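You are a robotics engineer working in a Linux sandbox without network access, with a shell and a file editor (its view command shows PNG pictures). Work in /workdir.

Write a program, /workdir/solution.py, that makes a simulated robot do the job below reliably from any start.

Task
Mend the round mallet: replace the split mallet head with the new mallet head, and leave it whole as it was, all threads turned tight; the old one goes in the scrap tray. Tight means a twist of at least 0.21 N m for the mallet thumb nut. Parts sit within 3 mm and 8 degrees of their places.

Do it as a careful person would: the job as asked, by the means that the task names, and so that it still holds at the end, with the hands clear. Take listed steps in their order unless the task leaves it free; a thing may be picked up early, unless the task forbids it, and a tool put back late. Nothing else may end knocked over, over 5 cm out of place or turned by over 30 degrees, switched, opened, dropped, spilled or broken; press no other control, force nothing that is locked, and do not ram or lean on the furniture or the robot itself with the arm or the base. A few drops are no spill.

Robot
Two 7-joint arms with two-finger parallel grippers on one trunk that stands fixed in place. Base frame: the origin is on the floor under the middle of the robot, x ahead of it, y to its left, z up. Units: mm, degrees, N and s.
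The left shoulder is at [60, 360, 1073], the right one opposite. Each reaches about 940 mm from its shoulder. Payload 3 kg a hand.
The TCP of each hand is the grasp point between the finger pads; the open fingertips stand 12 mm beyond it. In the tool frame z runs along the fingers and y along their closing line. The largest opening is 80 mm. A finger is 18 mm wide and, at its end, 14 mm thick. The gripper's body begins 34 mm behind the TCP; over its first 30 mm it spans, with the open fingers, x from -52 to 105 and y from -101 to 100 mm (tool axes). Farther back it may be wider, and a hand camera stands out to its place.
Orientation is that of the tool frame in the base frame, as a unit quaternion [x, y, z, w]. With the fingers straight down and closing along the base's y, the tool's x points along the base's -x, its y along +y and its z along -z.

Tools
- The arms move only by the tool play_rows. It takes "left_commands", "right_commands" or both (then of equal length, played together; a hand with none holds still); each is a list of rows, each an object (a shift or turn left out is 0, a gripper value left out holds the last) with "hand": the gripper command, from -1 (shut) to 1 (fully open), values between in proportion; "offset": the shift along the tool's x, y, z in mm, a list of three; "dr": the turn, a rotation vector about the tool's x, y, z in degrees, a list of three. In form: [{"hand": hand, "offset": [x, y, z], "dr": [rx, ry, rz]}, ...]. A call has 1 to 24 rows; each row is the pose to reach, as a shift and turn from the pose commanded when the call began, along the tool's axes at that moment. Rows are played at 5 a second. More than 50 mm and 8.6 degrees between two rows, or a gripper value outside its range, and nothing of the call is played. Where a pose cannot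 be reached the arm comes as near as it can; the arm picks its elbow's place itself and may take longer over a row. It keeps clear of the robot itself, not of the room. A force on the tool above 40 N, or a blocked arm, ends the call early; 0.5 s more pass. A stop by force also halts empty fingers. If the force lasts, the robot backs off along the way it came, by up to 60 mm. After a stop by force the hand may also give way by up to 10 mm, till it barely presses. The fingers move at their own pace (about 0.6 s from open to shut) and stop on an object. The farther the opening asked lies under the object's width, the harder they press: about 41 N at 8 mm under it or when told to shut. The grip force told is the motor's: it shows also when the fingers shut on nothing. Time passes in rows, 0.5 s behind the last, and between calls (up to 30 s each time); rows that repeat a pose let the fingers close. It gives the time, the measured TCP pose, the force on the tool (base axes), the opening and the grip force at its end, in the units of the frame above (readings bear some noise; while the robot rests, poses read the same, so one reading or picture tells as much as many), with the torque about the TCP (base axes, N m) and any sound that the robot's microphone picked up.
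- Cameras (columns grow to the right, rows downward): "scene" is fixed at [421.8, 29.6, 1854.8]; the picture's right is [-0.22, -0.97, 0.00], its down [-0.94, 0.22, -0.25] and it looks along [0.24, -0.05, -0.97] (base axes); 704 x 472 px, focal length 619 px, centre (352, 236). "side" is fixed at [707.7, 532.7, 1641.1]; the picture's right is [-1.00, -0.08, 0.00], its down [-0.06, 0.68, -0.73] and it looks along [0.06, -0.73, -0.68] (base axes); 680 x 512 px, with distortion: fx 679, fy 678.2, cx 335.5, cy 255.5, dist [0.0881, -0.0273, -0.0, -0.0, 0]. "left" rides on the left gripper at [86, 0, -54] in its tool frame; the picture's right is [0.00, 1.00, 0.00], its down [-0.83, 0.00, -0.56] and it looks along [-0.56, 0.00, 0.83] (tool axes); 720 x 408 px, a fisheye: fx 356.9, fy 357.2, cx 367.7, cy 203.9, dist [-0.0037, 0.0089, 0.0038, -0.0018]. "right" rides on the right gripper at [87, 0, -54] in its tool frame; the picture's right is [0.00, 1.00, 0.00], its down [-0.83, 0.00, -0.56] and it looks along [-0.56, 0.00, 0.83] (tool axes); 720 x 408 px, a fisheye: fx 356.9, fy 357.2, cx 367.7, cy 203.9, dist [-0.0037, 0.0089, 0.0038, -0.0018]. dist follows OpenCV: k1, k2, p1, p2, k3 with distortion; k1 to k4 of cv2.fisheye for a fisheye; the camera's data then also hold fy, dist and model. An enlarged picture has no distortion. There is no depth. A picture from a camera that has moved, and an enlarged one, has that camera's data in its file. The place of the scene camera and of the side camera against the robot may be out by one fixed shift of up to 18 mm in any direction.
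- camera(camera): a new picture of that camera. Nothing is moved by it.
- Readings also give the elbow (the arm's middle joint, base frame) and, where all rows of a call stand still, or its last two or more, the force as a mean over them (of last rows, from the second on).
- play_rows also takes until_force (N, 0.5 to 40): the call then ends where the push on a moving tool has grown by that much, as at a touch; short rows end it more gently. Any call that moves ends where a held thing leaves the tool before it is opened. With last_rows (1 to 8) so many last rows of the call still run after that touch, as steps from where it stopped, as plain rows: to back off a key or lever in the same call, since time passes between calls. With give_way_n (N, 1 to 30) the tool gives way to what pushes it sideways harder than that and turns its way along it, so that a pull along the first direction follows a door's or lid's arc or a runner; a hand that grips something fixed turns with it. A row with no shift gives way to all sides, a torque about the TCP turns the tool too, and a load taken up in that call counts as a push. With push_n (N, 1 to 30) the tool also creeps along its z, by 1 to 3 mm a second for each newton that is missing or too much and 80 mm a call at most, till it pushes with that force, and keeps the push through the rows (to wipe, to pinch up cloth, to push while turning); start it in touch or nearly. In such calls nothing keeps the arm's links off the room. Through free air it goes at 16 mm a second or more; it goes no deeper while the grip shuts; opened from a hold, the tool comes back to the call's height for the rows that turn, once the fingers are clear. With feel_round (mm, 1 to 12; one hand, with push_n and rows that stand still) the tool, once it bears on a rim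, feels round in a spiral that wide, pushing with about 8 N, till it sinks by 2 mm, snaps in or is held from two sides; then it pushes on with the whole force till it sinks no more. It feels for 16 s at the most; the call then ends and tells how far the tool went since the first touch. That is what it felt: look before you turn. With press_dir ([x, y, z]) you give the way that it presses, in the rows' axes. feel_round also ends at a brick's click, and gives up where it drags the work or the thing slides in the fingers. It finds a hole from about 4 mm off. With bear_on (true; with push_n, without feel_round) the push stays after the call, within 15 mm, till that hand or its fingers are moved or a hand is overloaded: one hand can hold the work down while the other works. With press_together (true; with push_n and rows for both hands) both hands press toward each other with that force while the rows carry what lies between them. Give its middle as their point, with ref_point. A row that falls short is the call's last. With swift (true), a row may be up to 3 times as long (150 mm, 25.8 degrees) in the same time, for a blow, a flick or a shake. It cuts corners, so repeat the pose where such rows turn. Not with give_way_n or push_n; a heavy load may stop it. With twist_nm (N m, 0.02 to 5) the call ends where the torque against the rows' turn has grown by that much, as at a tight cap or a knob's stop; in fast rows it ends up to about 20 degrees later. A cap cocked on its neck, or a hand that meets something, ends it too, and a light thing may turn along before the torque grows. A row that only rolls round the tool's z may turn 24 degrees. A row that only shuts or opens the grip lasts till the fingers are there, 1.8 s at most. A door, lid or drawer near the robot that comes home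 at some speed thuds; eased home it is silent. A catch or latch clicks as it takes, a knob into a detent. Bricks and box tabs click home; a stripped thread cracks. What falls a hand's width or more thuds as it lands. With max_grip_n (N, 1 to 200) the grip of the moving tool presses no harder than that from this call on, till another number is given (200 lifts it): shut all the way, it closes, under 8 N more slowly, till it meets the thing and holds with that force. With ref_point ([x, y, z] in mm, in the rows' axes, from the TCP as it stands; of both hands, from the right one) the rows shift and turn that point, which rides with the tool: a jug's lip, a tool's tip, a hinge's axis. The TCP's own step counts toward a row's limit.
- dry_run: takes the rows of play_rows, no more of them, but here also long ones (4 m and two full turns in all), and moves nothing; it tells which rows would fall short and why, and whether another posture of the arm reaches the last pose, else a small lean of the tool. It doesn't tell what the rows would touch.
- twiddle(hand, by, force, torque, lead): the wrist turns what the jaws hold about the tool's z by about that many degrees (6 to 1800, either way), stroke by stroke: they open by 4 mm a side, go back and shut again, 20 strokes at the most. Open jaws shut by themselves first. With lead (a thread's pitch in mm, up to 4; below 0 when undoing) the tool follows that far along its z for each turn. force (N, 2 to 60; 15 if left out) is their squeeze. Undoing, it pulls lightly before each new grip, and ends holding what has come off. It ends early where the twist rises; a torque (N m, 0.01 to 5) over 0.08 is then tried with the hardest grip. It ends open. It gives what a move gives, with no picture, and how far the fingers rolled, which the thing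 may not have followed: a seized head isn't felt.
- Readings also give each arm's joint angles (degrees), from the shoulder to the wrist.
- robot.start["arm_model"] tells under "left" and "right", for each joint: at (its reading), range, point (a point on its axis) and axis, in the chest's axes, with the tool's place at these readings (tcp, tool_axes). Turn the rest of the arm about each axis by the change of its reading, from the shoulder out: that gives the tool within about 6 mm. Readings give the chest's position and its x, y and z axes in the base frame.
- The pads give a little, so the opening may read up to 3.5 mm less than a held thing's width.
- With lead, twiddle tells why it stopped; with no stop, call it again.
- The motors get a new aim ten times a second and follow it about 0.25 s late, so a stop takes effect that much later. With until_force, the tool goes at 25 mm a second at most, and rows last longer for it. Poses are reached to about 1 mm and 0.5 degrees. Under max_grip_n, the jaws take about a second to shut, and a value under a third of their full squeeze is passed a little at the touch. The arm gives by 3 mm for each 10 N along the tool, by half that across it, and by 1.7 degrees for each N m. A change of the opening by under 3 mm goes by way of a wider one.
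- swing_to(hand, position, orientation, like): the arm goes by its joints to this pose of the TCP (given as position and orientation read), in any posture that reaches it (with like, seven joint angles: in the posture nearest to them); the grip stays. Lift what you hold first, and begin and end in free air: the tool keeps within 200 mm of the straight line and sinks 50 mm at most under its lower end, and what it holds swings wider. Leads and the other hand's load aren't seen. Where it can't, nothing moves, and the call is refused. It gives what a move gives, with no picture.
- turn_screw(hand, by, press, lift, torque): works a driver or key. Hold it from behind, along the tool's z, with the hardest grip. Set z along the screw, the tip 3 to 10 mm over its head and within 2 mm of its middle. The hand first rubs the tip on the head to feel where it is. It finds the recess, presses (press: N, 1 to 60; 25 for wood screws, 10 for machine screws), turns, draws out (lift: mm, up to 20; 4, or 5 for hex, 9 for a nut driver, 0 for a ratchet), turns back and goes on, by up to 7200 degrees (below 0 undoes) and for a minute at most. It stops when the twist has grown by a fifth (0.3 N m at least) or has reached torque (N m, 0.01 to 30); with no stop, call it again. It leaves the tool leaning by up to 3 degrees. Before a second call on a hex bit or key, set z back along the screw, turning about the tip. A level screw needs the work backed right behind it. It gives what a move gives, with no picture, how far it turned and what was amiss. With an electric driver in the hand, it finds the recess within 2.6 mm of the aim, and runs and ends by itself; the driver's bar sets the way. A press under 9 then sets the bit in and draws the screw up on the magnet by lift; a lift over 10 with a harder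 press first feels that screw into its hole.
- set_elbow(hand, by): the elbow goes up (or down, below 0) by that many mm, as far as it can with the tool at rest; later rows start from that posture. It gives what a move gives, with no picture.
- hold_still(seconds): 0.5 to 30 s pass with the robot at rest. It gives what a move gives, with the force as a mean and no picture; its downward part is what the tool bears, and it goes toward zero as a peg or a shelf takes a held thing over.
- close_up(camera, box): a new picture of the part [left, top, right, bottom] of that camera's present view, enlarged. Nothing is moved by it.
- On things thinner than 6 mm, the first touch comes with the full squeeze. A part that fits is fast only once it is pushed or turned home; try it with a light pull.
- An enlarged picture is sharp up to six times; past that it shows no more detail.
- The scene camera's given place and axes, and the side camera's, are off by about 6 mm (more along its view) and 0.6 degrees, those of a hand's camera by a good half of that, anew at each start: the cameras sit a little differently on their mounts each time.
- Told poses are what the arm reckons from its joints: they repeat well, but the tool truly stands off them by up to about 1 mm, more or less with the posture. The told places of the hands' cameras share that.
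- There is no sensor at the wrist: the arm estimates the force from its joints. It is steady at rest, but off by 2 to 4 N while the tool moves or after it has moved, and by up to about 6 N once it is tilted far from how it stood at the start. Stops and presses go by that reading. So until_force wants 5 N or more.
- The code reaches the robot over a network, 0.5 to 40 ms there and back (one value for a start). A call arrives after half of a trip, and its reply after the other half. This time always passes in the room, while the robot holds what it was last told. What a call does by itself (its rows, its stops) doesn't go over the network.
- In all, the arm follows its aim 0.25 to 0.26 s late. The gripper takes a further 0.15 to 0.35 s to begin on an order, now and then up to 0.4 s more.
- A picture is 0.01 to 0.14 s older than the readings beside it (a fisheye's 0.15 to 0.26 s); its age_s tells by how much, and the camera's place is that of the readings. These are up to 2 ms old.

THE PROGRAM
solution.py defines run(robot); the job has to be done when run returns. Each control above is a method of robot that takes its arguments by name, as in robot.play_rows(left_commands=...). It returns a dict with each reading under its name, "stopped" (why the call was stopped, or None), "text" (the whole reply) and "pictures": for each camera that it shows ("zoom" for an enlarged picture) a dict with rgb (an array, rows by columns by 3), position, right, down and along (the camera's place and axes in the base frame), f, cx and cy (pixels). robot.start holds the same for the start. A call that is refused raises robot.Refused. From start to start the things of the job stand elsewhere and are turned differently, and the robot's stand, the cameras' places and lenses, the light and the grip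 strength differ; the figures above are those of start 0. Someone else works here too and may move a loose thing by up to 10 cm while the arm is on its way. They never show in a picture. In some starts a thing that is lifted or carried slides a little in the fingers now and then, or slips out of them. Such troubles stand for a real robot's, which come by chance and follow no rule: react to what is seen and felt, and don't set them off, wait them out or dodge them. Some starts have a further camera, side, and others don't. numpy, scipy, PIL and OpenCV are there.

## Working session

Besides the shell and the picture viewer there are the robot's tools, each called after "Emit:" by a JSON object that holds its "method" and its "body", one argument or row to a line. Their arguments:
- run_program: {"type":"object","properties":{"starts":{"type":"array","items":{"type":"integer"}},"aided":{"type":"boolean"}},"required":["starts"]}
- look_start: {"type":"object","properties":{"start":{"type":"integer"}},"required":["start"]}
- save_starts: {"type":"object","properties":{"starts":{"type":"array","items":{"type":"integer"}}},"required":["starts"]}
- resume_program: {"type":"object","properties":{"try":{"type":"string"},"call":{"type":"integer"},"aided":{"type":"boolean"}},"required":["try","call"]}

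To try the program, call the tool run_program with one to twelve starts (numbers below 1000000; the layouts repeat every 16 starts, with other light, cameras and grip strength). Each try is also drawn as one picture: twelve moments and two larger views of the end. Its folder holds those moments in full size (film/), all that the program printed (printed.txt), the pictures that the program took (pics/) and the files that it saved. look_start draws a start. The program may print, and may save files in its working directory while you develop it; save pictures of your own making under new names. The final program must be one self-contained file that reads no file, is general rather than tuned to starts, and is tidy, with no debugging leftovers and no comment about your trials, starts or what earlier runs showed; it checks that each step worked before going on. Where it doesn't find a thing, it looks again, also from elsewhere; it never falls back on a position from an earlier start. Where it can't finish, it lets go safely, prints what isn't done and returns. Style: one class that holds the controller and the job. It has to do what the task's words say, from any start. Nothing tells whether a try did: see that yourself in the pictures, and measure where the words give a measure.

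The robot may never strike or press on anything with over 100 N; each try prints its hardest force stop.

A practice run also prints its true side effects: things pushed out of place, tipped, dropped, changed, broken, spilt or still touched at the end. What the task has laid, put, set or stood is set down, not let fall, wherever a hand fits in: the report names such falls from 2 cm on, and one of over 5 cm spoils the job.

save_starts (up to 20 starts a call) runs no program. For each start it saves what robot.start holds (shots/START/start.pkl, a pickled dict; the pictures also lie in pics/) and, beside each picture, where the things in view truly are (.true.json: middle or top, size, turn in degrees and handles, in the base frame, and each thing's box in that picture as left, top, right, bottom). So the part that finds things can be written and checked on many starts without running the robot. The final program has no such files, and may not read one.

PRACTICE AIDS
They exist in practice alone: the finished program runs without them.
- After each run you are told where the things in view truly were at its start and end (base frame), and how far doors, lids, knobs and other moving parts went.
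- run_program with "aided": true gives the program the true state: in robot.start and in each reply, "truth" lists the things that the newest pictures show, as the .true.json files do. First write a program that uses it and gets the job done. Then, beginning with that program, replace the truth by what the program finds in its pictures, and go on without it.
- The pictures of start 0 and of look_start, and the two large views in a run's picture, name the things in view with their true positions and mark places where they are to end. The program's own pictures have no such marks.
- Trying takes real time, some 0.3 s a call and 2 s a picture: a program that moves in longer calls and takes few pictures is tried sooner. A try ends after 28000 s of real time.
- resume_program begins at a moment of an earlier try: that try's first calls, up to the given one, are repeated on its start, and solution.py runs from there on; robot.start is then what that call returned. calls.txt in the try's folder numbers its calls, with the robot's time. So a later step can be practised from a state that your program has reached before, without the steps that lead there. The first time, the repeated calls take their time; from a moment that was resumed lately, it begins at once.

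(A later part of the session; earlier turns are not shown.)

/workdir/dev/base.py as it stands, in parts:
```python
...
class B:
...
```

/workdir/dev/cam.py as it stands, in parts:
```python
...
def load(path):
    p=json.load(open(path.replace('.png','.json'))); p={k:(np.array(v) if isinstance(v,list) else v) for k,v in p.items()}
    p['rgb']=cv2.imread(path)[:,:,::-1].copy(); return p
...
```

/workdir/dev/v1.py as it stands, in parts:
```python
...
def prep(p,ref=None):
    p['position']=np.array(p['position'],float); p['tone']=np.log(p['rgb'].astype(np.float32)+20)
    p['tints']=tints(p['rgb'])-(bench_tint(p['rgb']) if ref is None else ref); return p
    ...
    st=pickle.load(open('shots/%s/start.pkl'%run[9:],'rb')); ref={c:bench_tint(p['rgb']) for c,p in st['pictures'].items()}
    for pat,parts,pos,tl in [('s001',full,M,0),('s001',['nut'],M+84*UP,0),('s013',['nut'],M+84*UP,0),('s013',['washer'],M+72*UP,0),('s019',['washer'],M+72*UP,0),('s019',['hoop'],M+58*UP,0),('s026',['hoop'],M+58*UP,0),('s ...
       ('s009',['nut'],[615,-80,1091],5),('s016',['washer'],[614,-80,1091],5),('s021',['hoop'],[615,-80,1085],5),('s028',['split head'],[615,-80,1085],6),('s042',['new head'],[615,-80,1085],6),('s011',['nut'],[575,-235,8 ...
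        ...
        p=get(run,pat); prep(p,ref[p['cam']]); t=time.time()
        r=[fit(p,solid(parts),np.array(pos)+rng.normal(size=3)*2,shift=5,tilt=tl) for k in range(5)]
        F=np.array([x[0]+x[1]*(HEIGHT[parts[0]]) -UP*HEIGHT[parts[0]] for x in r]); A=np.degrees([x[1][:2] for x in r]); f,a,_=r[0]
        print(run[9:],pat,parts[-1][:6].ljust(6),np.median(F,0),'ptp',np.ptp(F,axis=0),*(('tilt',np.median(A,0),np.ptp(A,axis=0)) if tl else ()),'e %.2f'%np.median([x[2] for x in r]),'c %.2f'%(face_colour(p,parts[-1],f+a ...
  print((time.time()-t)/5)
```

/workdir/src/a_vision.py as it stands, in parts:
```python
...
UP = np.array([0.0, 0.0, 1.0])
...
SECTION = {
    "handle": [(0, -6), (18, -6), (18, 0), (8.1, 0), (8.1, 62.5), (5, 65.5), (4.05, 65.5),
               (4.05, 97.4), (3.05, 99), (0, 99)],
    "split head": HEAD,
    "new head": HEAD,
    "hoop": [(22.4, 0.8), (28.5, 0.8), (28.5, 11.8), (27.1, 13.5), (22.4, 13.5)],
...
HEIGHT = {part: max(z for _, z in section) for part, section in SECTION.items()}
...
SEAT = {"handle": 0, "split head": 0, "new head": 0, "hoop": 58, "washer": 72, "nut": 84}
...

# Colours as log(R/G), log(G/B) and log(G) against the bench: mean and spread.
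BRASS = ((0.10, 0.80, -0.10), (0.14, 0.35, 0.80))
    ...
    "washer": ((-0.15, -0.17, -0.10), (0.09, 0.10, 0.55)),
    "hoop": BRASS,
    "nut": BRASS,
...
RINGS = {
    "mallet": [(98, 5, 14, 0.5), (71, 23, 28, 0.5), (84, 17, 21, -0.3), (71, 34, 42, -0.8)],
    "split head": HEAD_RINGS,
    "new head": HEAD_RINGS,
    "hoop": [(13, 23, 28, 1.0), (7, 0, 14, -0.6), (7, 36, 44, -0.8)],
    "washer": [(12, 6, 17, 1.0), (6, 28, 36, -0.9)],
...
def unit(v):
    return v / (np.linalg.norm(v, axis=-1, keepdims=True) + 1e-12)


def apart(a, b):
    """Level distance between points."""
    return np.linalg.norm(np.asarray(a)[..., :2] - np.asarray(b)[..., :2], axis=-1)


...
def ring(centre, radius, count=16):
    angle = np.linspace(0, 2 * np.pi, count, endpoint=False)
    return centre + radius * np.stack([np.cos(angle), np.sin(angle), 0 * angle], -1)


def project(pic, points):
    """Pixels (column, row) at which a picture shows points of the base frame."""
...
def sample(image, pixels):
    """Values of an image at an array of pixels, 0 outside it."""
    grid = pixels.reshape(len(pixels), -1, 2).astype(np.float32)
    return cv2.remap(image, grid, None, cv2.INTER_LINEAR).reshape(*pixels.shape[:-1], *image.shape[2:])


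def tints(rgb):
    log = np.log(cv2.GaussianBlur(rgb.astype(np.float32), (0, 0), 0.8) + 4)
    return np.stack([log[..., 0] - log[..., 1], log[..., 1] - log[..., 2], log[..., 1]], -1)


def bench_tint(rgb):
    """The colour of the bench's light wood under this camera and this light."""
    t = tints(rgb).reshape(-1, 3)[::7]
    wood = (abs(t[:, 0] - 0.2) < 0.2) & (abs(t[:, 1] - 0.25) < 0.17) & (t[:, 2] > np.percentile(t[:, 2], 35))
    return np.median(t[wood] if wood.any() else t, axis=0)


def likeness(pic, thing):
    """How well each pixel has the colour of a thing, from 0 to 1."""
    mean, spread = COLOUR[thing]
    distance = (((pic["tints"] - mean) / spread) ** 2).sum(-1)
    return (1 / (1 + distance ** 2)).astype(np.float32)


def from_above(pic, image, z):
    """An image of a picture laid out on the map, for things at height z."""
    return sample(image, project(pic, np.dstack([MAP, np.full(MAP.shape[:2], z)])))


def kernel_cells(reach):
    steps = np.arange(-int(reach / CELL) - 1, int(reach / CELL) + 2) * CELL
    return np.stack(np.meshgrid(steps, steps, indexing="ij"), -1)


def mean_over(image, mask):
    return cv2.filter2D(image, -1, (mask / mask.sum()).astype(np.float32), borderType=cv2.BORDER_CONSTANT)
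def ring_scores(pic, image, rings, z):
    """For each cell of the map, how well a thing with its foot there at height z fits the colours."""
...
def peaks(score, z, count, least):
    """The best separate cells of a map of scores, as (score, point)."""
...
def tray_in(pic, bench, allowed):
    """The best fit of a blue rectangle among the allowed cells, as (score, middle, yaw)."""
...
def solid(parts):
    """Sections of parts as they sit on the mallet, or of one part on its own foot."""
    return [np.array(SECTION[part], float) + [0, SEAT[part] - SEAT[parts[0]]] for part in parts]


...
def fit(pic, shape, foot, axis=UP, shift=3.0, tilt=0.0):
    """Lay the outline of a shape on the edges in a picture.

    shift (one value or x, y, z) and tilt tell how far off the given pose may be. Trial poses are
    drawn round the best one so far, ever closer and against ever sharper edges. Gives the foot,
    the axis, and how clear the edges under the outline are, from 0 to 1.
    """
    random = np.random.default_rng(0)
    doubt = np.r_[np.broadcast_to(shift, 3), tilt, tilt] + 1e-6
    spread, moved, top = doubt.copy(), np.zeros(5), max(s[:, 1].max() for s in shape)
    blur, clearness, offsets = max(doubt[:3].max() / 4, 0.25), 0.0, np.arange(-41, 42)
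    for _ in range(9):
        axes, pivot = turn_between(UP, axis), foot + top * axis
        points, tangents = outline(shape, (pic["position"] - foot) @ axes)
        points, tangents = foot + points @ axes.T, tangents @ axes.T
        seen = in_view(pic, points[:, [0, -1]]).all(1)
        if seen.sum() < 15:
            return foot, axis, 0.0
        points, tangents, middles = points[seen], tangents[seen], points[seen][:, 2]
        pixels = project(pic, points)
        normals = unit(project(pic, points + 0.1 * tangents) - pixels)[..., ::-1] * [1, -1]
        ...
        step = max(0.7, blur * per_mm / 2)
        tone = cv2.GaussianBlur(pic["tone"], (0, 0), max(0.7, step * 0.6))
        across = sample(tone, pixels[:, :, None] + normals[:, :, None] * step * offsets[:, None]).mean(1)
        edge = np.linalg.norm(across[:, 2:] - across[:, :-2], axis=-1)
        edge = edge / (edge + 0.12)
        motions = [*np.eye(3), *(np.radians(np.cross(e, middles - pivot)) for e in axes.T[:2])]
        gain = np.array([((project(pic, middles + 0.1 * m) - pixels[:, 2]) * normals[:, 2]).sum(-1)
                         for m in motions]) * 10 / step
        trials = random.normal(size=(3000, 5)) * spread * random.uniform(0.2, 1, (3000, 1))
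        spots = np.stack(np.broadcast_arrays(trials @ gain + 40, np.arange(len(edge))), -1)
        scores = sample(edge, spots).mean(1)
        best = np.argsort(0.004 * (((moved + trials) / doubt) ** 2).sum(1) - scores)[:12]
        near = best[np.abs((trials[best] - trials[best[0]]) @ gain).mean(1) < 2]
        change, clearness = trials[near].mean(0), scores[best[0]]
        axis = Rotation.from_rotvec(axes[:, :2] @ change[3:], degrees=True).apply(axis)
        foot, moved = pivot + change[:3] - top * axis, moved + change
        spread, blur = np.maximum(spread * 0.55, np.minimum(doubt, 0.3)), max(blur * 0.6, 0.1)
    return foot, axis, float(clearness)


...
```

```bash
cd /workdir; python - <<'EOF'
s=open('src/a_vision.py').read()
s=s.replace("""    spread, moved, top = doubt.copy(), np.zeros(5), max(s[:, 1].max() for s in shape)
    blur, clearness, offsets = max(doubt[:3].max() / 4, 0.25), 0.0, np.arange(-41, 42)
    for _ in range(9):
""","""    moved, top, clearness = np.zeros(5), max(s[:, 1].max() for s in shape), 0.0
    offsets = np.arange(-41, 42)
    for blur in np.geomspace(max(doubt.max() / 4, 0.3), 0.06, 9):
""")
s=s.replace("""        trials = random.normal(size=(3000, 5)) * spread * random.uniform(0.2, 1, (3000, 1))
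""","""        stiffness = gain @ gain.T / len(edge) * (step / per_mm / blur / 4) ** 2 + np.diag(doubt ** -2)
        trials = random.normal(size=(3000, 5)) @ np.linalg.inv(np.linalg.cholesky(stiffness))
        trials *= random.uniform(0.1, 1, (3000, 1))
""")
s=s.replace("""        spread, blur = np.maximum(spread * 0.55, np.minimum(doubt, 0.3)), max(blur * 0.6, 0.1)
""","")
open('src/a_vision.py','w').write(s)
s=open('dev/v1.py').read()
s=s.replace("if parts[-1]!='handle' else 0))","if parts[-1]!='handle' else 0), '%.2f %.2f %.2f'%tuple(np.median(sample(p['tints'],project(p,ring(f+a*(SEAT[parts[-1]]-SEAT[parts[0]]+HEIGHT[parts[-1]]),np.mean(SECTION[parts[-1]][-2:],0)[0]))),0)))")
s=s.replace("for pat,parts,pos,tl in","print({k:['%.2f'%x for x in v] for k,v in ref.items()})\n    for pat,parts,pos,tl in")
s=s.replace("fit(p,solid(parts),np.array(pos)+rng.normal(size=3)*2,shift=5,tilt=tl)","fit(p,solid(parts),*pert(np.array(pos),tl,HEIGHT[parts[0]]),shift=5,tilt=tl)")
s=s.replace("  full=","  def pert(pos,tl,H):\n    a=unit(UP+np.radians([rng.normal()*tl*.8,rng.normal()*tl*.2,0])); return pos+rng.normal(size=3)*2+H*(UP-a),a\n  full=")
open('dev/v1.py','w').write(s)
EOF
python dev/v1.py
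```

```text
{'scene': ['0.20', '0.24', '5.06'], 'right': ['0.21', '0.22', '4.86'], 'left': ['0.20', '0.21', '4.95'], 'side': ['0.16', '0.22', '5.03']}
16 s001 nut    [611.8 -83.6 969. ] ptp [0. 0. 0.] e 0.67 c 0.74 0.14 1.01 -0.43
16 s001 nut    [ 611.9  -83.5 1052.9] ptp [0.1 0.  0.1] e 0.68 c 0.74 0.15 1.01 -0.43
16 s013 nut    [ 607.6  -80.3 1048.1] ptp [0.  0.  0.1] e 0.32 c 0.01 -0.13 -0.16 -0.20
16 s013 washer [ 618.6  -80.5 1035.4] ptp [0. 0. 0.] e 0.60 c 0.95 -0.12 -0.16 -0.20
16 s019 washer [ 598.2  -80.  1047.6] ptp [14.5  0.1 14.2] e 0.50 c 0.19 -0.07 -0.09 -0.85
16 s019 hoop   [ 618.5  -80.2 1021.5] ptp [0. 0. 0.] e 0.64 c 0.69 0.15 0.98 -0.45
16 s026 hoop   [ 611.3  -83.7 1015.2] ptp [0.  0.  0.1] e 0.29 c 0.01 -0.07 -0.08 -0.82
16 s026 split  [611.9 -83.6 968.5] ptp [0.  0.  0.1] e 0.44 c 0.87 -0.06 -0.07 -0.76
16 s035 split  [615.  -83.4 966.4] ptp [5.5 1.2 4.9] e 0.27 c 0.30 -0.08 -0.09 -1.07
16 s035 handle [612.  -83.6 969.2] ptp [0.1 0.  0.1] e 0.59 c 0.00 -0.13 -0.15 -0.11
16 s009 nut    [ 612.2  -83.9 1094.4] ptp [0.2 0.  0.1] tilt [0.3 0.1] [0.1 0.1] e 0.73 c 0.88 0.13 0.83 -0.46
16 s016 washer [ 617.8  -81.  1089.2] ptp [0. 0. 0.] tilt [-0.1  0.1] [0.1 0. ] e 0.70 c 0.95 -0.12 -0.15 -0.24
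16 s021 hoop   [ 618.1  -80.9 1082.6] ptp [0. 0. 0.] tilt [0.2 0.2] [0. 0.] e 0.64 c 0.73 0.14 0.86 -0.57
16 s028 split  [ 611.7  -84.5 1090.4] ptp [0. 0. 0.] tilt [0.1 0.1] [0. 0.] e 0.48 c 0.39 -0.05 -0.06 -1.26
16 s042 new he [ 617.5  -81.  1082.2] ptp [0. 0. 0.] tilt [-0.1  0.1] [0. 0.] e 0.56 c 0.09 0.16 -0.04 -1.32
16 s011 nut    [ 571.6 -238.5  853.4] ptp [0. 0. 0.] e 0.69 c 0.61 0.15 1.02 -0.50
16 s017 washer [593.5 213.6 847.9] ptp [0. 0. 0.] e 0.57 c 0.81 -0.11 -0.15 -0.33
16 s040 new he [643.4  51.2 847. ] ptp [0. 0. 0.] e 0.51 c 0.82 0.40 0.14 -1.12
16 s034 split  [ 735.7 -106.5  856.2] ptp [0. 0. 0.] e 0.51 c 0.94 -0.07 -0.08 -0.72
{'scene': ['0.15', '0.18', '5.02'], 'right': ['0.13', '0.16', '5.11'], 'left': ['0.18', '0.19', '5.27'], 'side': ['0.16', '0.19', '4.99']}
0 s001 nut    [615.7 -79.4 970.1] ptp [0. 0. 0.] e 0.66 c 0.57 0.14 0.99 -0.68
0 s001 nut    [ 615.7  -79.4 1054. ] ptp [0.1 0.  0.1] e 0.70 c 0.57 0.14 0.99 -0.68
0 s013 nut    [ 606.9  -80.  1054.5] ptp [ 8.2 11.8  7.8] e 0.34 c 0.04 -0.12 -0.14 -0.67
0 s013 washer [ 617.8  -80.  1042.5] ptp [0. 0. 0.] e 0.60 c 0.69 -0.12 -0.14 -0.45
0 s019 washer [ 612.5  -80.2 1039.4] ptp [0.  0.  0.1] e 0.47 c 0.10 -0.07 -0.08 -0.93
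0 s019 hoop   [ 618.2  -80.2 1028. ] ptp [0. 0. 0.] e 0.66 c 0.44 0.15 0.98 -0.76
0 s009 nut    [ 615.6  -79.6 1095. ] ptp [0.3 0.  0.2] tilt [-0.4 -0.4] [0.2 0. ] e 0.75 c 0.65 0.13 0.80 -0.75
0 s016 washer [ 617.   -80.1 1094.6] ptp [0. 0. 0.] tilt [0.3 0.5] [0.1 0. ] e 0.72 c 0.34 -0.11 -0.12 -0.64
0 s042 new he [ 616.9  -80.1 1087.3] ptp [0. 0. 0.] tilt [0.4 0.3] [0. 0.] e 0.57 c 0.12 0.14 0.00 -1.34
0 s011 nut    [ 575.7 -234.1  854. ] ptp [0.1 0.  0.1] e 0.67 c 0.63 0.14 0.97 -0.63
0 s017 washer [592.8 214.6 855.6] ptp [0. 0. 0.] e 0.57 c 0.17 -0.08 -0.10 -0.70
0 s040 new he [644.1  49.5 854.1] ptp [0. 0. 0.] e 0.53 c 0.30 0.45 0.22 -1.54
0.07837247848510742
```

```bash
cd /workdir; python - <<'EOF'
s=open('src/a_vision.py').read()
a=s.index('BRASS = '); b=s.index('    "hoop": BRASS')
s=s[:a]+'''BRASS = ((0.11, 0.82, -0.30), (0.14, 0.36, 1.00))
COLOUR = {
    "bench": ((0.02, 0.01, -0.15), (0.12, 0.12, 0.70)),
    "tray": ((-0.42, -0.45, -0.60), (0.19, 0.19, 1.00)),
    "split head": ((-0.08, -0.09, -0.90), (0.12, 0.12, 0.50)),
    "new head": ((0.41, 0.17, -0.90), (0.18, 0.18, 0.90)),
    "washer": ((-0.13, -0.16, -0.30), (0.08, 0.09, 0.80)),
'''+s[b:]
open('src/a_vision.py','w').write(s)
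EOF
cat > dev/v2.py <<'EOF'
import sys,time,pickle,glob,json; sys.path[:0]=['dev','src']
from a_vision import *; from v1 import prep
np.set_printoptions(precision=0,suppress=True)
full=['handle','split head','hoop','washer','nut']
cam=sys.argv[1]
for d in sorted(glob.glob('shots/*'),key=lambda s:int(s[6:])):
    st=pickle.load(open(d+'/start.pkl','rb'))
    if cam not in st['pictures']: continue
    T={t['name']:t for c in st['pictures'] for t in json.load(open(f'{d}/pics/000_{c}.true.json'))['things']}
    M=np.array(T['mallet thumb nut']['centre'])-91*UP; N=np.array(T['new mallet head']['centre'])-36*UP; Y=np.array(T['mallet scrap']['top'])-4*UP
    p=prep(st['pictures'][cam]); t=time.time()
    br=likeness(p,'nut'); C=[]
    for z in range(840,1100,40): C+=peaks(ring_scores(p,br,RINGS['mallet'],z),z,3,0.15)
    C.sort(key=lambda c:-c[0]); U=[]
    for s,q in C:
        u=project(p,q+98*UP)
        if all(np.linalg.norm(u-v[2])>15 for v in U): U.append((s,q,u))
    out=''
    um=project(p,M+98*UP)
    for s,q,u in U[:3]:
        out+=' %s%.2f z%d'%('*' if np.linalg.norm(u-um)<22 else '',s,q[2])
    f,a,e=fit(p,solid(full),U[0][1],shift=[6,6,25]); off=f-M
    H=peaks(ring_scores(p,likeness(p,'new head'),RINGS['new head'],850+off[2]),850+off[2],3,0.15)
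    s,m,yaw=tray_in(p,850+off[2],1)
    print(d[6:],out,'| off',off,'e%.2f'%e,'| head',*['%.2f%s'%(s,(q-off-N)[:2] if apart(q-off,N)<30 else '') for s,q in H],'| tray %.2f'%s,(m-off-Y)[:2],(yaw-T['mallet scrap']['yaw']+90)%180-90)
print(time.time()-t)
EOF
python dev/v2.py scene
```

```text
0  *0.72 z960 0.35 z840 0.33 z840 | off [11.  8. -4.] e0.77 | head 0.84[3. 1.] 0.47 0.40 | tray 0.73 [ 4. -0.] 2.0
1  *0.69 z920 0.35 z960 0.25 z840 | off [  4.  -0. -28.] e0.74 | head 0.89[6. 5.] 0.45 0.44 | tray 0.86 [9. 0.] -1.0
2  *0.62 z920 0.36 z880 0.34 z840 | off [ 13.  -5. -23.] e0.76 | head 0.87[5. 1.] 0.49 0.47 | tray 0.84 [ 5. -4.] 0.0
3  *0.72 z920 0.38 z840 0.33 z1000 | off [  0.   8. -29.] e0.73 | head 0.90[2. 1.] 0.48 0.40 | tray 0.81 [ 4. -1.] 1.0
4  *0.69 z960 0.32 z1000 | off [-11.  -9.  -1.] e0.74 | head 0.80[ 2. -0.] 0.39 0.33 | tray 0.84 [ 5. -0.] -2.0
5  *0.79 z960 0.37 z960 0.34 z840 | off [  6. -15.  -2.] e0.78 | head 0.85[-0. -0.] 0.48 0.38 | tray 0.78 [ 6. -2.] -1.0
6  *0.69 z920 0.30 z840 0.29 z880 | off [ 10.   4. -32.] e0.75 | head 0.90[6. 3.] 0.43 0.36 | tray 0.82 [10. -6.] 0.0
7  *0.74 z920 0.34 z960 0.31 z1080 | off [ 15. -10. -25.] e0.73 | head 0.88[ 2. -2.] 0.40 0.35 | tray 0.83 [6. 5.] -1.0
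8  *0.49 z920 0.29 z840 0.28 z920 | off [  4.   5. -32.] e0.70 | head 0.83[2. 5.] 0.40 0.37 | tray 0.88 [ 7. -1.] -2.0
9  *0.75 z960 0.33 z1040 0.26 z840 | off [ 11. -17.  -2.] e0.73 | head 0.91[-1.  2.] 0.38 0.38 | tray 0.75 [ 5. -0.] 0.0
10  *0.52 z920 0.31 z960 0.26 z840 | off [ 14.  -3. -43.] e0.72 | head 0.59[ 4. -2.] 0.37 0.36 | tray 0.83 [ 3. -2.] 2.0
11  *0.75 z960 0.35 z960 | off [ 9. -8. -2.] e0.73 | head 0.89[3. 1.] 0.52 0.44 | tray 0.89 [5. 2.] 0.0
12  *0.63 z960 0.30 z840 0.29 z880 | off [10. 13. -2.] e0.72 | head 0.91[ 2. -1.] 0.49 0.41 | tray 0.84 [ 4. -2.] 2.0
13  *0.75 z920 0.28 z1080 | off [ 14.  -6. -26.] e0.76 | head 0.89[5. 1.] 0.51 0.46 | tray 0.82 [ 6. -3.] 0.0
14  *0.69 z920 0.34 z1080 0.33 z1040 | off [  3.   3. -21.] e0.75 | head 0.70[3. 1.] 0.61 0.51 | tray 0.82 [ 7. -5.] 0.0
15  *0.75 z960 0.33 z1000 | off [17.  7.  2.] e0.76 | head 0.86[2. 4.] 0.36 0.36 | tray 0.84 [7. 4.] 0.0
16  *0.74 z920 0.35 z1000 0.32 z840 | off [  4.  -3. -28.] e0.72 | head 0.91[-1.  3.] 0.43 0.41 | tray 0.68 [ 5. -1.] 2.0
17  *0.70 z920 0.31 z880 0.31 z1000 | off [  2.   4. -25.] e0.72 | head 0.89[1. 4.] 0.53 0.46 | tray 0.86 [ 6. -1.] -1.0
18  *0.79 z920 0.38 z840 0.38 z920 | off [ 12.   0. -23.] e0.76 | head 0.73[1. 3.] 0.68 0.57 | tray 0.50 [ 6. -2.] 0.0
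19  *0.80 z920 0.35 z920 | off [  3.  10. -28.] e0.74 | head 0.79[2. 1.] 0.58 0.53 | tray 0.78 [ 4. -4.] 1.0
20  *0.70 z920 0.49 z840 0.33 z1000 | off [  5.  -2. -31.] e0.72 | head 0.84[2. 0.] 0.46 0.43 | tray 0.86 [5. 0.] -2.0
21  *0.33 z880 0.28 z1080 0.26 z1080 | off [-15.  -3. -57.] e0.76 | head 0.41[13.  7.] 0.40 0.40 | tray 0.65 [ 9. -2.] -1.0
22  *0.65 z920 0.35 z880 0.34 z880 | off [  6.  24. -36.] e0.73 | head 0.94[1. 8.] 0.43 0.37 | tray 0.78 [4. 2.] 0.0
23  *0.75 z920 0.37 z960 | off [ 12.   6. -28.] e0.71 | head 0.85[ 2. -3.] 0.54 0.51 | tray 0.66 [9. 4.] -1.0
24  *0.53 z920 0.31 z1040 0.29 z880 | off [ 28.  14. -35.] e0.70 | head 0.92[1. 5.] 0.44 0.33 | tray 0.87 [ 8. -1.] -2.0
25  *0.71 z960 0.30 z960 | off [  5. -23. -10.] e0.73 | head 0.91[3. 0.] 0.46 0.45 | tray 0.83 [ 3. -2.] 0.0
26  *0.71 z920 0.36 z1080 0.30 z1080 | off [ 14.  -7. -33.] e0.78 | head 0.83[4. 2.] 0.49 0.38 | tray 0.40 [13. -0.] 2.0
27  *0.73 z960 0.41 z880 0.38 z840 | off [15.  0. -5.] e0.75 | head 0.88[2. 2.] 0.53 0.46 | tray 0.82 [ 2. -2.] 0.0
28  *0.70 z960 0.33 z1000 | off [ 6. -1. -5.] e0.75 | head 0.92[-1.  3.] 0.43 0.41 | tray 0.81 [3. 2.] 2.0
29  *0.70 z920 0.29 z1040 | off [  2.   9. -30.] e0.74 | head 0.87[5. 3.] 0.55 0.30 | tray 0.79 [ 6. -1.] 0.0
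30  *0.72 z960 0.33 z1040 0.28 z840 | off [-10.  27.  -0.] e0.75 | head 0.84[1. 3.] 0.44 0.40 | tray 0.84 [5. 1.] 0.0
31  *0.75 z960 0.40 z1040 0.34 z1000 | off [  5. -10.  -2.] e0.72 | head 0.88[ 1. -1.] 0.38 0.35 | tray 0.52 [ 6. -1.] 0.0
36  *0.70 z920 0.31 z840 0.30 z880 | off [ -4.  21. -33.] e0.76 | head 0.78[3. 4.] 0.63 0.41 | tray 0.88 [ 4. -1.] -2.0
42  *0.80 z960 0.36 z1080 0.35 z920 | off [-16.   5.  -5.] e0.76 | head 0.83[2. 1.] 0.52 0.38 | tray 0.82 [1. 3.] 2.0
45  *0.69 z880 0.40 z920 0.34 z1000 | off [ 43.  -8. -80.] e0.71 | head 0.75[4. 0.] 0.74 0.56 | tray 0.59 [15. -9.] 0.0
46  *0.76 z920 0.39 z960 0.36 z920 | off [ 25.  21. -25.] e0.73 | head 0.78[-1. -1.] 0.62 0.52 | tray 0.69 [10. -0.] 0.0
0.7943124771118164
```

```bash
cd /workdir; cat > dev/v3.py <<'EOF'
import sys,time,pickle,glob,json; sys.path[:0]=['dev','src']
from a_vision import *; from v1 import prep
rows=[]
for d in sys.argv[1:]:
    st=pickle.load(open(f'shots/{d}/start.pkl','rb')); p=prep(st['pictures']['scene']); print(d,bench_tint(p['rgb']))
    m=np.dstack([likeness(p,'tray'),likeness(p,'bench')*.6+likeness(p,'nut'),likeness(p,'new head')+likeness(p,'nut')])
    rows.append(cv2.resize(np.vstack([p['rgb'][:,:,::-1],(m.clip(0,1)*255).astype(np.uint8)]),None,fx=.65,fy=.65,interpolation=cv2.INTER_AREA))
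cv2.imwrite('dev/o.png',np.hstack(rows))
EOF
python dev/v3.py 21 26 45 10
```

```text
21 [0.16107607 0.1815784  5.175244  ]
26 [0.08897591 0.11879396 5.106204  ]
45 [0.17354918 0.17862988 4.9919477 ]
10 [0.18974257 0.23555613 4.9345155 ]
```

View /workdir/dev/o.png

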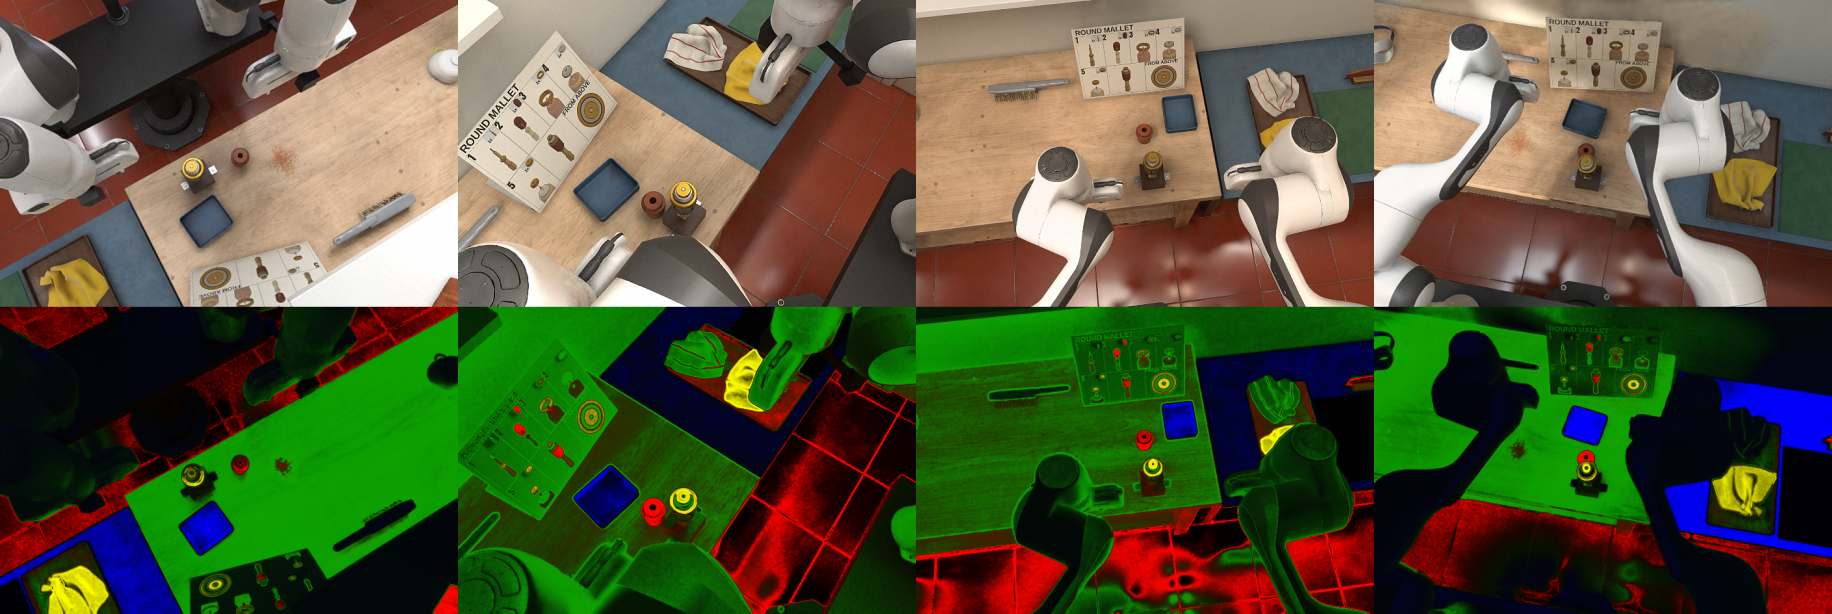

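```bash
cd /workdir; python - <<'EOF'
s=open('src/a_vision.py').read()
a=s.index('# Colours as'); b=s.index('    "hoop": BRASS')
s=s[:a]+'''# Colours against that of the bench: hue as (log R/G, log G/B), its spread, log G, its spread.
BRASS = ((0.11, 0.82), 0.17, -0.3, 1.1)
COLOUR = {
    "bench": ((0.02, 0.01), 0.11, -0.15, 0.8),
    "tray": ((-0.42, -0.45), 0.13, -0.6, 1.1),
    "split head": ((-0.08, -0.09), 0.12, -0.9, 0.55),
    "new head": ((0.40, 0.16), 0.14, -0.9, 0.9),
    "washer": ((-0.14, -0.16), 0.06, -0.3, 0.9),
'''+s[b:]
a=s.index('def bench_tint'); b=s.index('def from_above')
s=s[:a]+'''def bench_tint(rgb):
    """The bench's colour under this camera and light: the warmest of the large, light areas."""
    t = tints(rgb).reshape(-1, 3)[::7]
    warmth = t[:, 0] + t[:, 1]
    wood = (abs(t[:, 0] - t[:, 1]) < 0.15) & (warmth < 0.8) & (t[:, 2] > np.percentile(t[:, 2], 35))
    if wood.any():
        t, warmth = t[wood], warmth[wood]
    level = np.percentile(warmth, 88, method="nearest")
    for _ in range(4):
        alike = abs(warmth - level) < 0.08
        level = np.median(warmth[alike])
    return np.median(t[alike], axis=0)


def likeness(pic, thing):
    """How well each pixel has the colour of a thing, paler or stronger, from 0 to 1."""
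    hue, hue_spread, light, light_spread = COLOUR[thing]
    seen = pic["tints"]
    strength = np.clip(seen[..., :2] @ hue / np.dot(hue, hue), 0.65, 1.3)
    distance = (((seen[..., :2] - strength[..., None] * hue) / hue_spread) ** 2).sum(-1)
    distance += ((seen[..., 2] - light) / light_spread) ** 2
    return (1 / (1 + distance ** 2)).astype(np.float32)


'''+s[b:]
open('src/a_vision.py','w').write(s)
EOF
python dev/v2.py scene | awk '{print $1,$2,$4,"|",$0}' | sed 's/| [0-9]* .*| head/| head/' | paste - - | column -t -s$'\t' | cut -c1-200; python dev/v1.py | awk '{for(i=1;i<=NF;i++) if($i=="e") print $1,$2,$3,$(i+1),$(i+3)}' | paste - - - -
python - <<'EOF'
import pickle,glob,numpy as np,sys
sys.path[:0]=['src']; from a_vision import *
np.set_printoptions(precision=2,suppress=True)
P={'scene':[],'side':[]};B={}
for d in sorted(glob.glob('shots/*'),key=lambda s:int(s[6:])):
    st=pickle.load(open(d+'/start.pkl','rb'))
    for c,p in st['pictures'].items():
        B.setdefault(c,[]).append(bench_tint(p['rgb']))
        if c in P: P[c].append(tuple(int(round(v,-1)) for v in p['position']))
print(P['scene']); print(len(P['side']),P['side'][:12])
for c in B: print(c,np.percentile(B[c],[0,50,100],axis=0).T.tolist().__repr__()[:0],*np.percentile(B[c],[0,50,100],axis=0).T)
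EOF
```

```text
16 s001 nut 0.67 1.00	16 s001 nut 0.68 1.00	16 s013 nut 0.32 0.00	16 s013 washer 0.60 0.98
16 s019 washer 0.50 0.80	16 s019 hoop 0.64 0.94	16 s026 hoop 0.29 0.00	16 s026 split 0.44 0.90
16 s035 split 0.27 0.36	16 s035 handle 0.59 0.00	16 s009 nut 0.73 1.00	16 s016 washer 0.70 1.00
16 s021 hoop 0.64 0.98	16 s028 split 0.48 0.80	16 s042 new 0.56 0.36	16 s011 nut 0.69 1.00
16 s017 washer 0.57 0.98	16 s040 new 0.51 0.99	16 s034 split 0.51 0.96	0 s001 nut 0.66 0.98
0 s001 nut 0.70 0.98	0 s013 nut 0.34 0.06	0 s013 washer 0.60 0.97	0 s019 washer 0.47 0.48
0 s019 hoop 0.66 0.90	0 s009 nut 0.75 0.96	0 s016 washer 0.72 0.96	0 s042 new 0.57 0.42
0 s011 nut 0.67 0.99	0 s017 washer 0.57 0.93	0 s040 new 0.53 0.68	
[(420, 30, 1850), (510, 100, 1910), (510, -150, 1890), (350, 50, 1870), (320, -150, 1850), (400, -40, 1870), (500, -10, 1890), (280, -40, 1850), (360, -180, 2210), (300, 30, 1830), (270, -90, 2200), (460, -100, 1860), (300, 80, 2240), (590, -170, 1910), (510, 50, 1910), (320, -100, 1840), (340, -50, 1840), (450, -150, 1880), (470, -190, 1890), (430, -120, 1880), (370, -10, 1860), (740, -30, 1870), (220, 20, 2170), (370, -60, 1890), (170, -120, 2170), (430, 40, 1860), (390, 270, 1860), (510, 50, 1920), (360, -30, 1880), (700, -290, 1920), (380, 30, 1880), (350, -220, 1830), (440, -210, 1880), (420, -110, 1870), (240, -10, 2180), (400, 90, 1870)]
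36 [(710, 530, 1640), (770, 590, 1690), (450, -740, 1550), (610, -740, 1990), (440, -1050, 1760), (600, 670, 1490), (520, 560, 1520), (160, -580, 1500), (200, -480, 1600), (-50, 710, 1720), (320, 820, 1890), (420, -650, 1480)]
scene  [0.12 0.2  0.26] [0.15 0.24 0.32] [4.8  5.01 5.24]
right  [0.13 0.19 0.37] [0.16 0.22 0.34] [4.77 5.01 5.23]
left  [0.12 0.2  0.31] [0.15 0.22 0.38] [4.79 5.14 5.41]
side  [0.08 0.2  0.25] [0.14 0.23 0.31] [4.71 5.   5.25]bash: column: command not found
```

```bash
cd /workdir; python dev/v2.py scene | sed -E 's/ z[0-9]+//g; s/\| off.*e0\...//; s/\[[^]]*\]/*/g' | cut -c1-75 | paste - -
```

```text
0  *0.84 0.42 0.38  | head 0.88* 0.57 0.46 | tray 0.77 * 2.0	1  *0.83 0.45 0.25  | head 0.90* 0.50 0.49 | tray 0.85 * -1.0
2  *0.88 0.39 0.38  | head 0.91* 0.51 0.41 | tray 0.89 * 0.0	3  *0.84 0.44 0.42  | head 0.92* 0.55 0.53 | tray 0.91 * 1.0
4  *0.81 0.43  | head 0.86* 0.61 0.50 | tray 0.86 * -2.0	5  *0.91 0.40 0.40  | head 0.86* 0.54 0.49 | tray 0.91 * -1.0
6  *0.89 0.40 0.31  | head 0.92* 0.50 0.47 | tray 0.83 * 0.0	7  *0.84 0.46 0.32  | head 0.92* 0.61 0.51 | tray 0.82 * -1.0
8  *0.74 0.36 0.34  | head 0.91* 0.61 0.52 | tray 0.87 * -2.0	9  *0.83 0.43 0.32  | head 0.95* 0.60 0.47 | tray 0.82 * 0.0
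10  *0.76 0.38 0.25  | head 0.64 0.59* 0.36 | tray 0.84 * 2.0	11  *0.85 0.40  | head 0.94* 0.54 0.52 | tray 0.91 * 0.0
12  *0.83 0.41 0.32  | head 0.94* 0.56 0.45 | tray 0.89 * 2.0	13  *0.92 0.39  | head 0.89* 0.54 0.49 | tray 0.88 * 0.0
14  *0.87 0.38 0.38  | head 0.82* 0.50 0.47 | tray 0.88 * 0.0	15  *0.85 0.45  | head 0.91* 0.63 0.39 | tray 0.84 * 0.0
16  *0.82 0.44 0.36  | head 0.92* 0.51 0.47 | tray 0.74 * 2.0	17  *0.85 0.42 0.30  | head 0.92* 0.68 0.41 | tray 0.86 * -1.0
18  *0.87 0.41 0.41  | head 0.90* 0.49 0.43 | tray 0.86 * 0.0	19  *0.87 0.40  | head 0.91* 0.58 0.45 | tray 0.88 * 1.0
20  *0.83 0.55 0.45  | head 0.85* 0.54 0.53 | tray 0.88 * -2.0	21  *0.68 0.34 0.30  | head 0.65* 0.50 0.48 | tray 0.88 * -1.0
22  *0.83 0.42 0.33  | head 0.96* 0.58 0.55 | tray 0.78 * 0.0	23  *0.85 0.42  | head 0.89* 0.58 0.45 | tray 0.85 * -1.0
24  *0.66 0.41 0.36  | head 0.93* 0.49 0.40 | tray 0.80 * -2.0	25  *0.87 0.41  | head 0.93* 0.47 0.46 | tray 0.89 * 0.0
26  *0.79 0.49 0.37  | head 0.80* 0.46 0.45 | tray 0.78 * 2.0	27  *0.89 0.41 0.41  | head 0.89* 0.52 0.47 | tray 0.90 * 0.0
28  *0.84 0.43  | head 0.94* 0.56 0.55 | tray 0.88 * 2.0	29  *0.85 0.44  | head 0.89* 0.61 0.32 | tray 0.89 * 0.0
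30  *0.85 0.43 0.35  | head 0.88* 0.66 0.47 | tray 0.87 * 0.0	31  *0.83 0.46 0.42  | head 0.91* 0.55 0.53 | tray 0.58 * 0.0
36  *0.73 0.35 0.28  | head 0.67* 0.37 0.34 | tray 0.80 * -2.0	42  *0.89 0.42 0.38  | head 0.83* 0.48 0.47 | tray 0.89 * 2.0
45  *0.79 0.42 0.42  | head 0.95* 0.54 0.47 | tray 0.86 * 0.0	46  *0.84 0.44 0.41  | head 0.74* 0.67 0.45 | tray 0.85 * 0.0
0.787503719329834	
```

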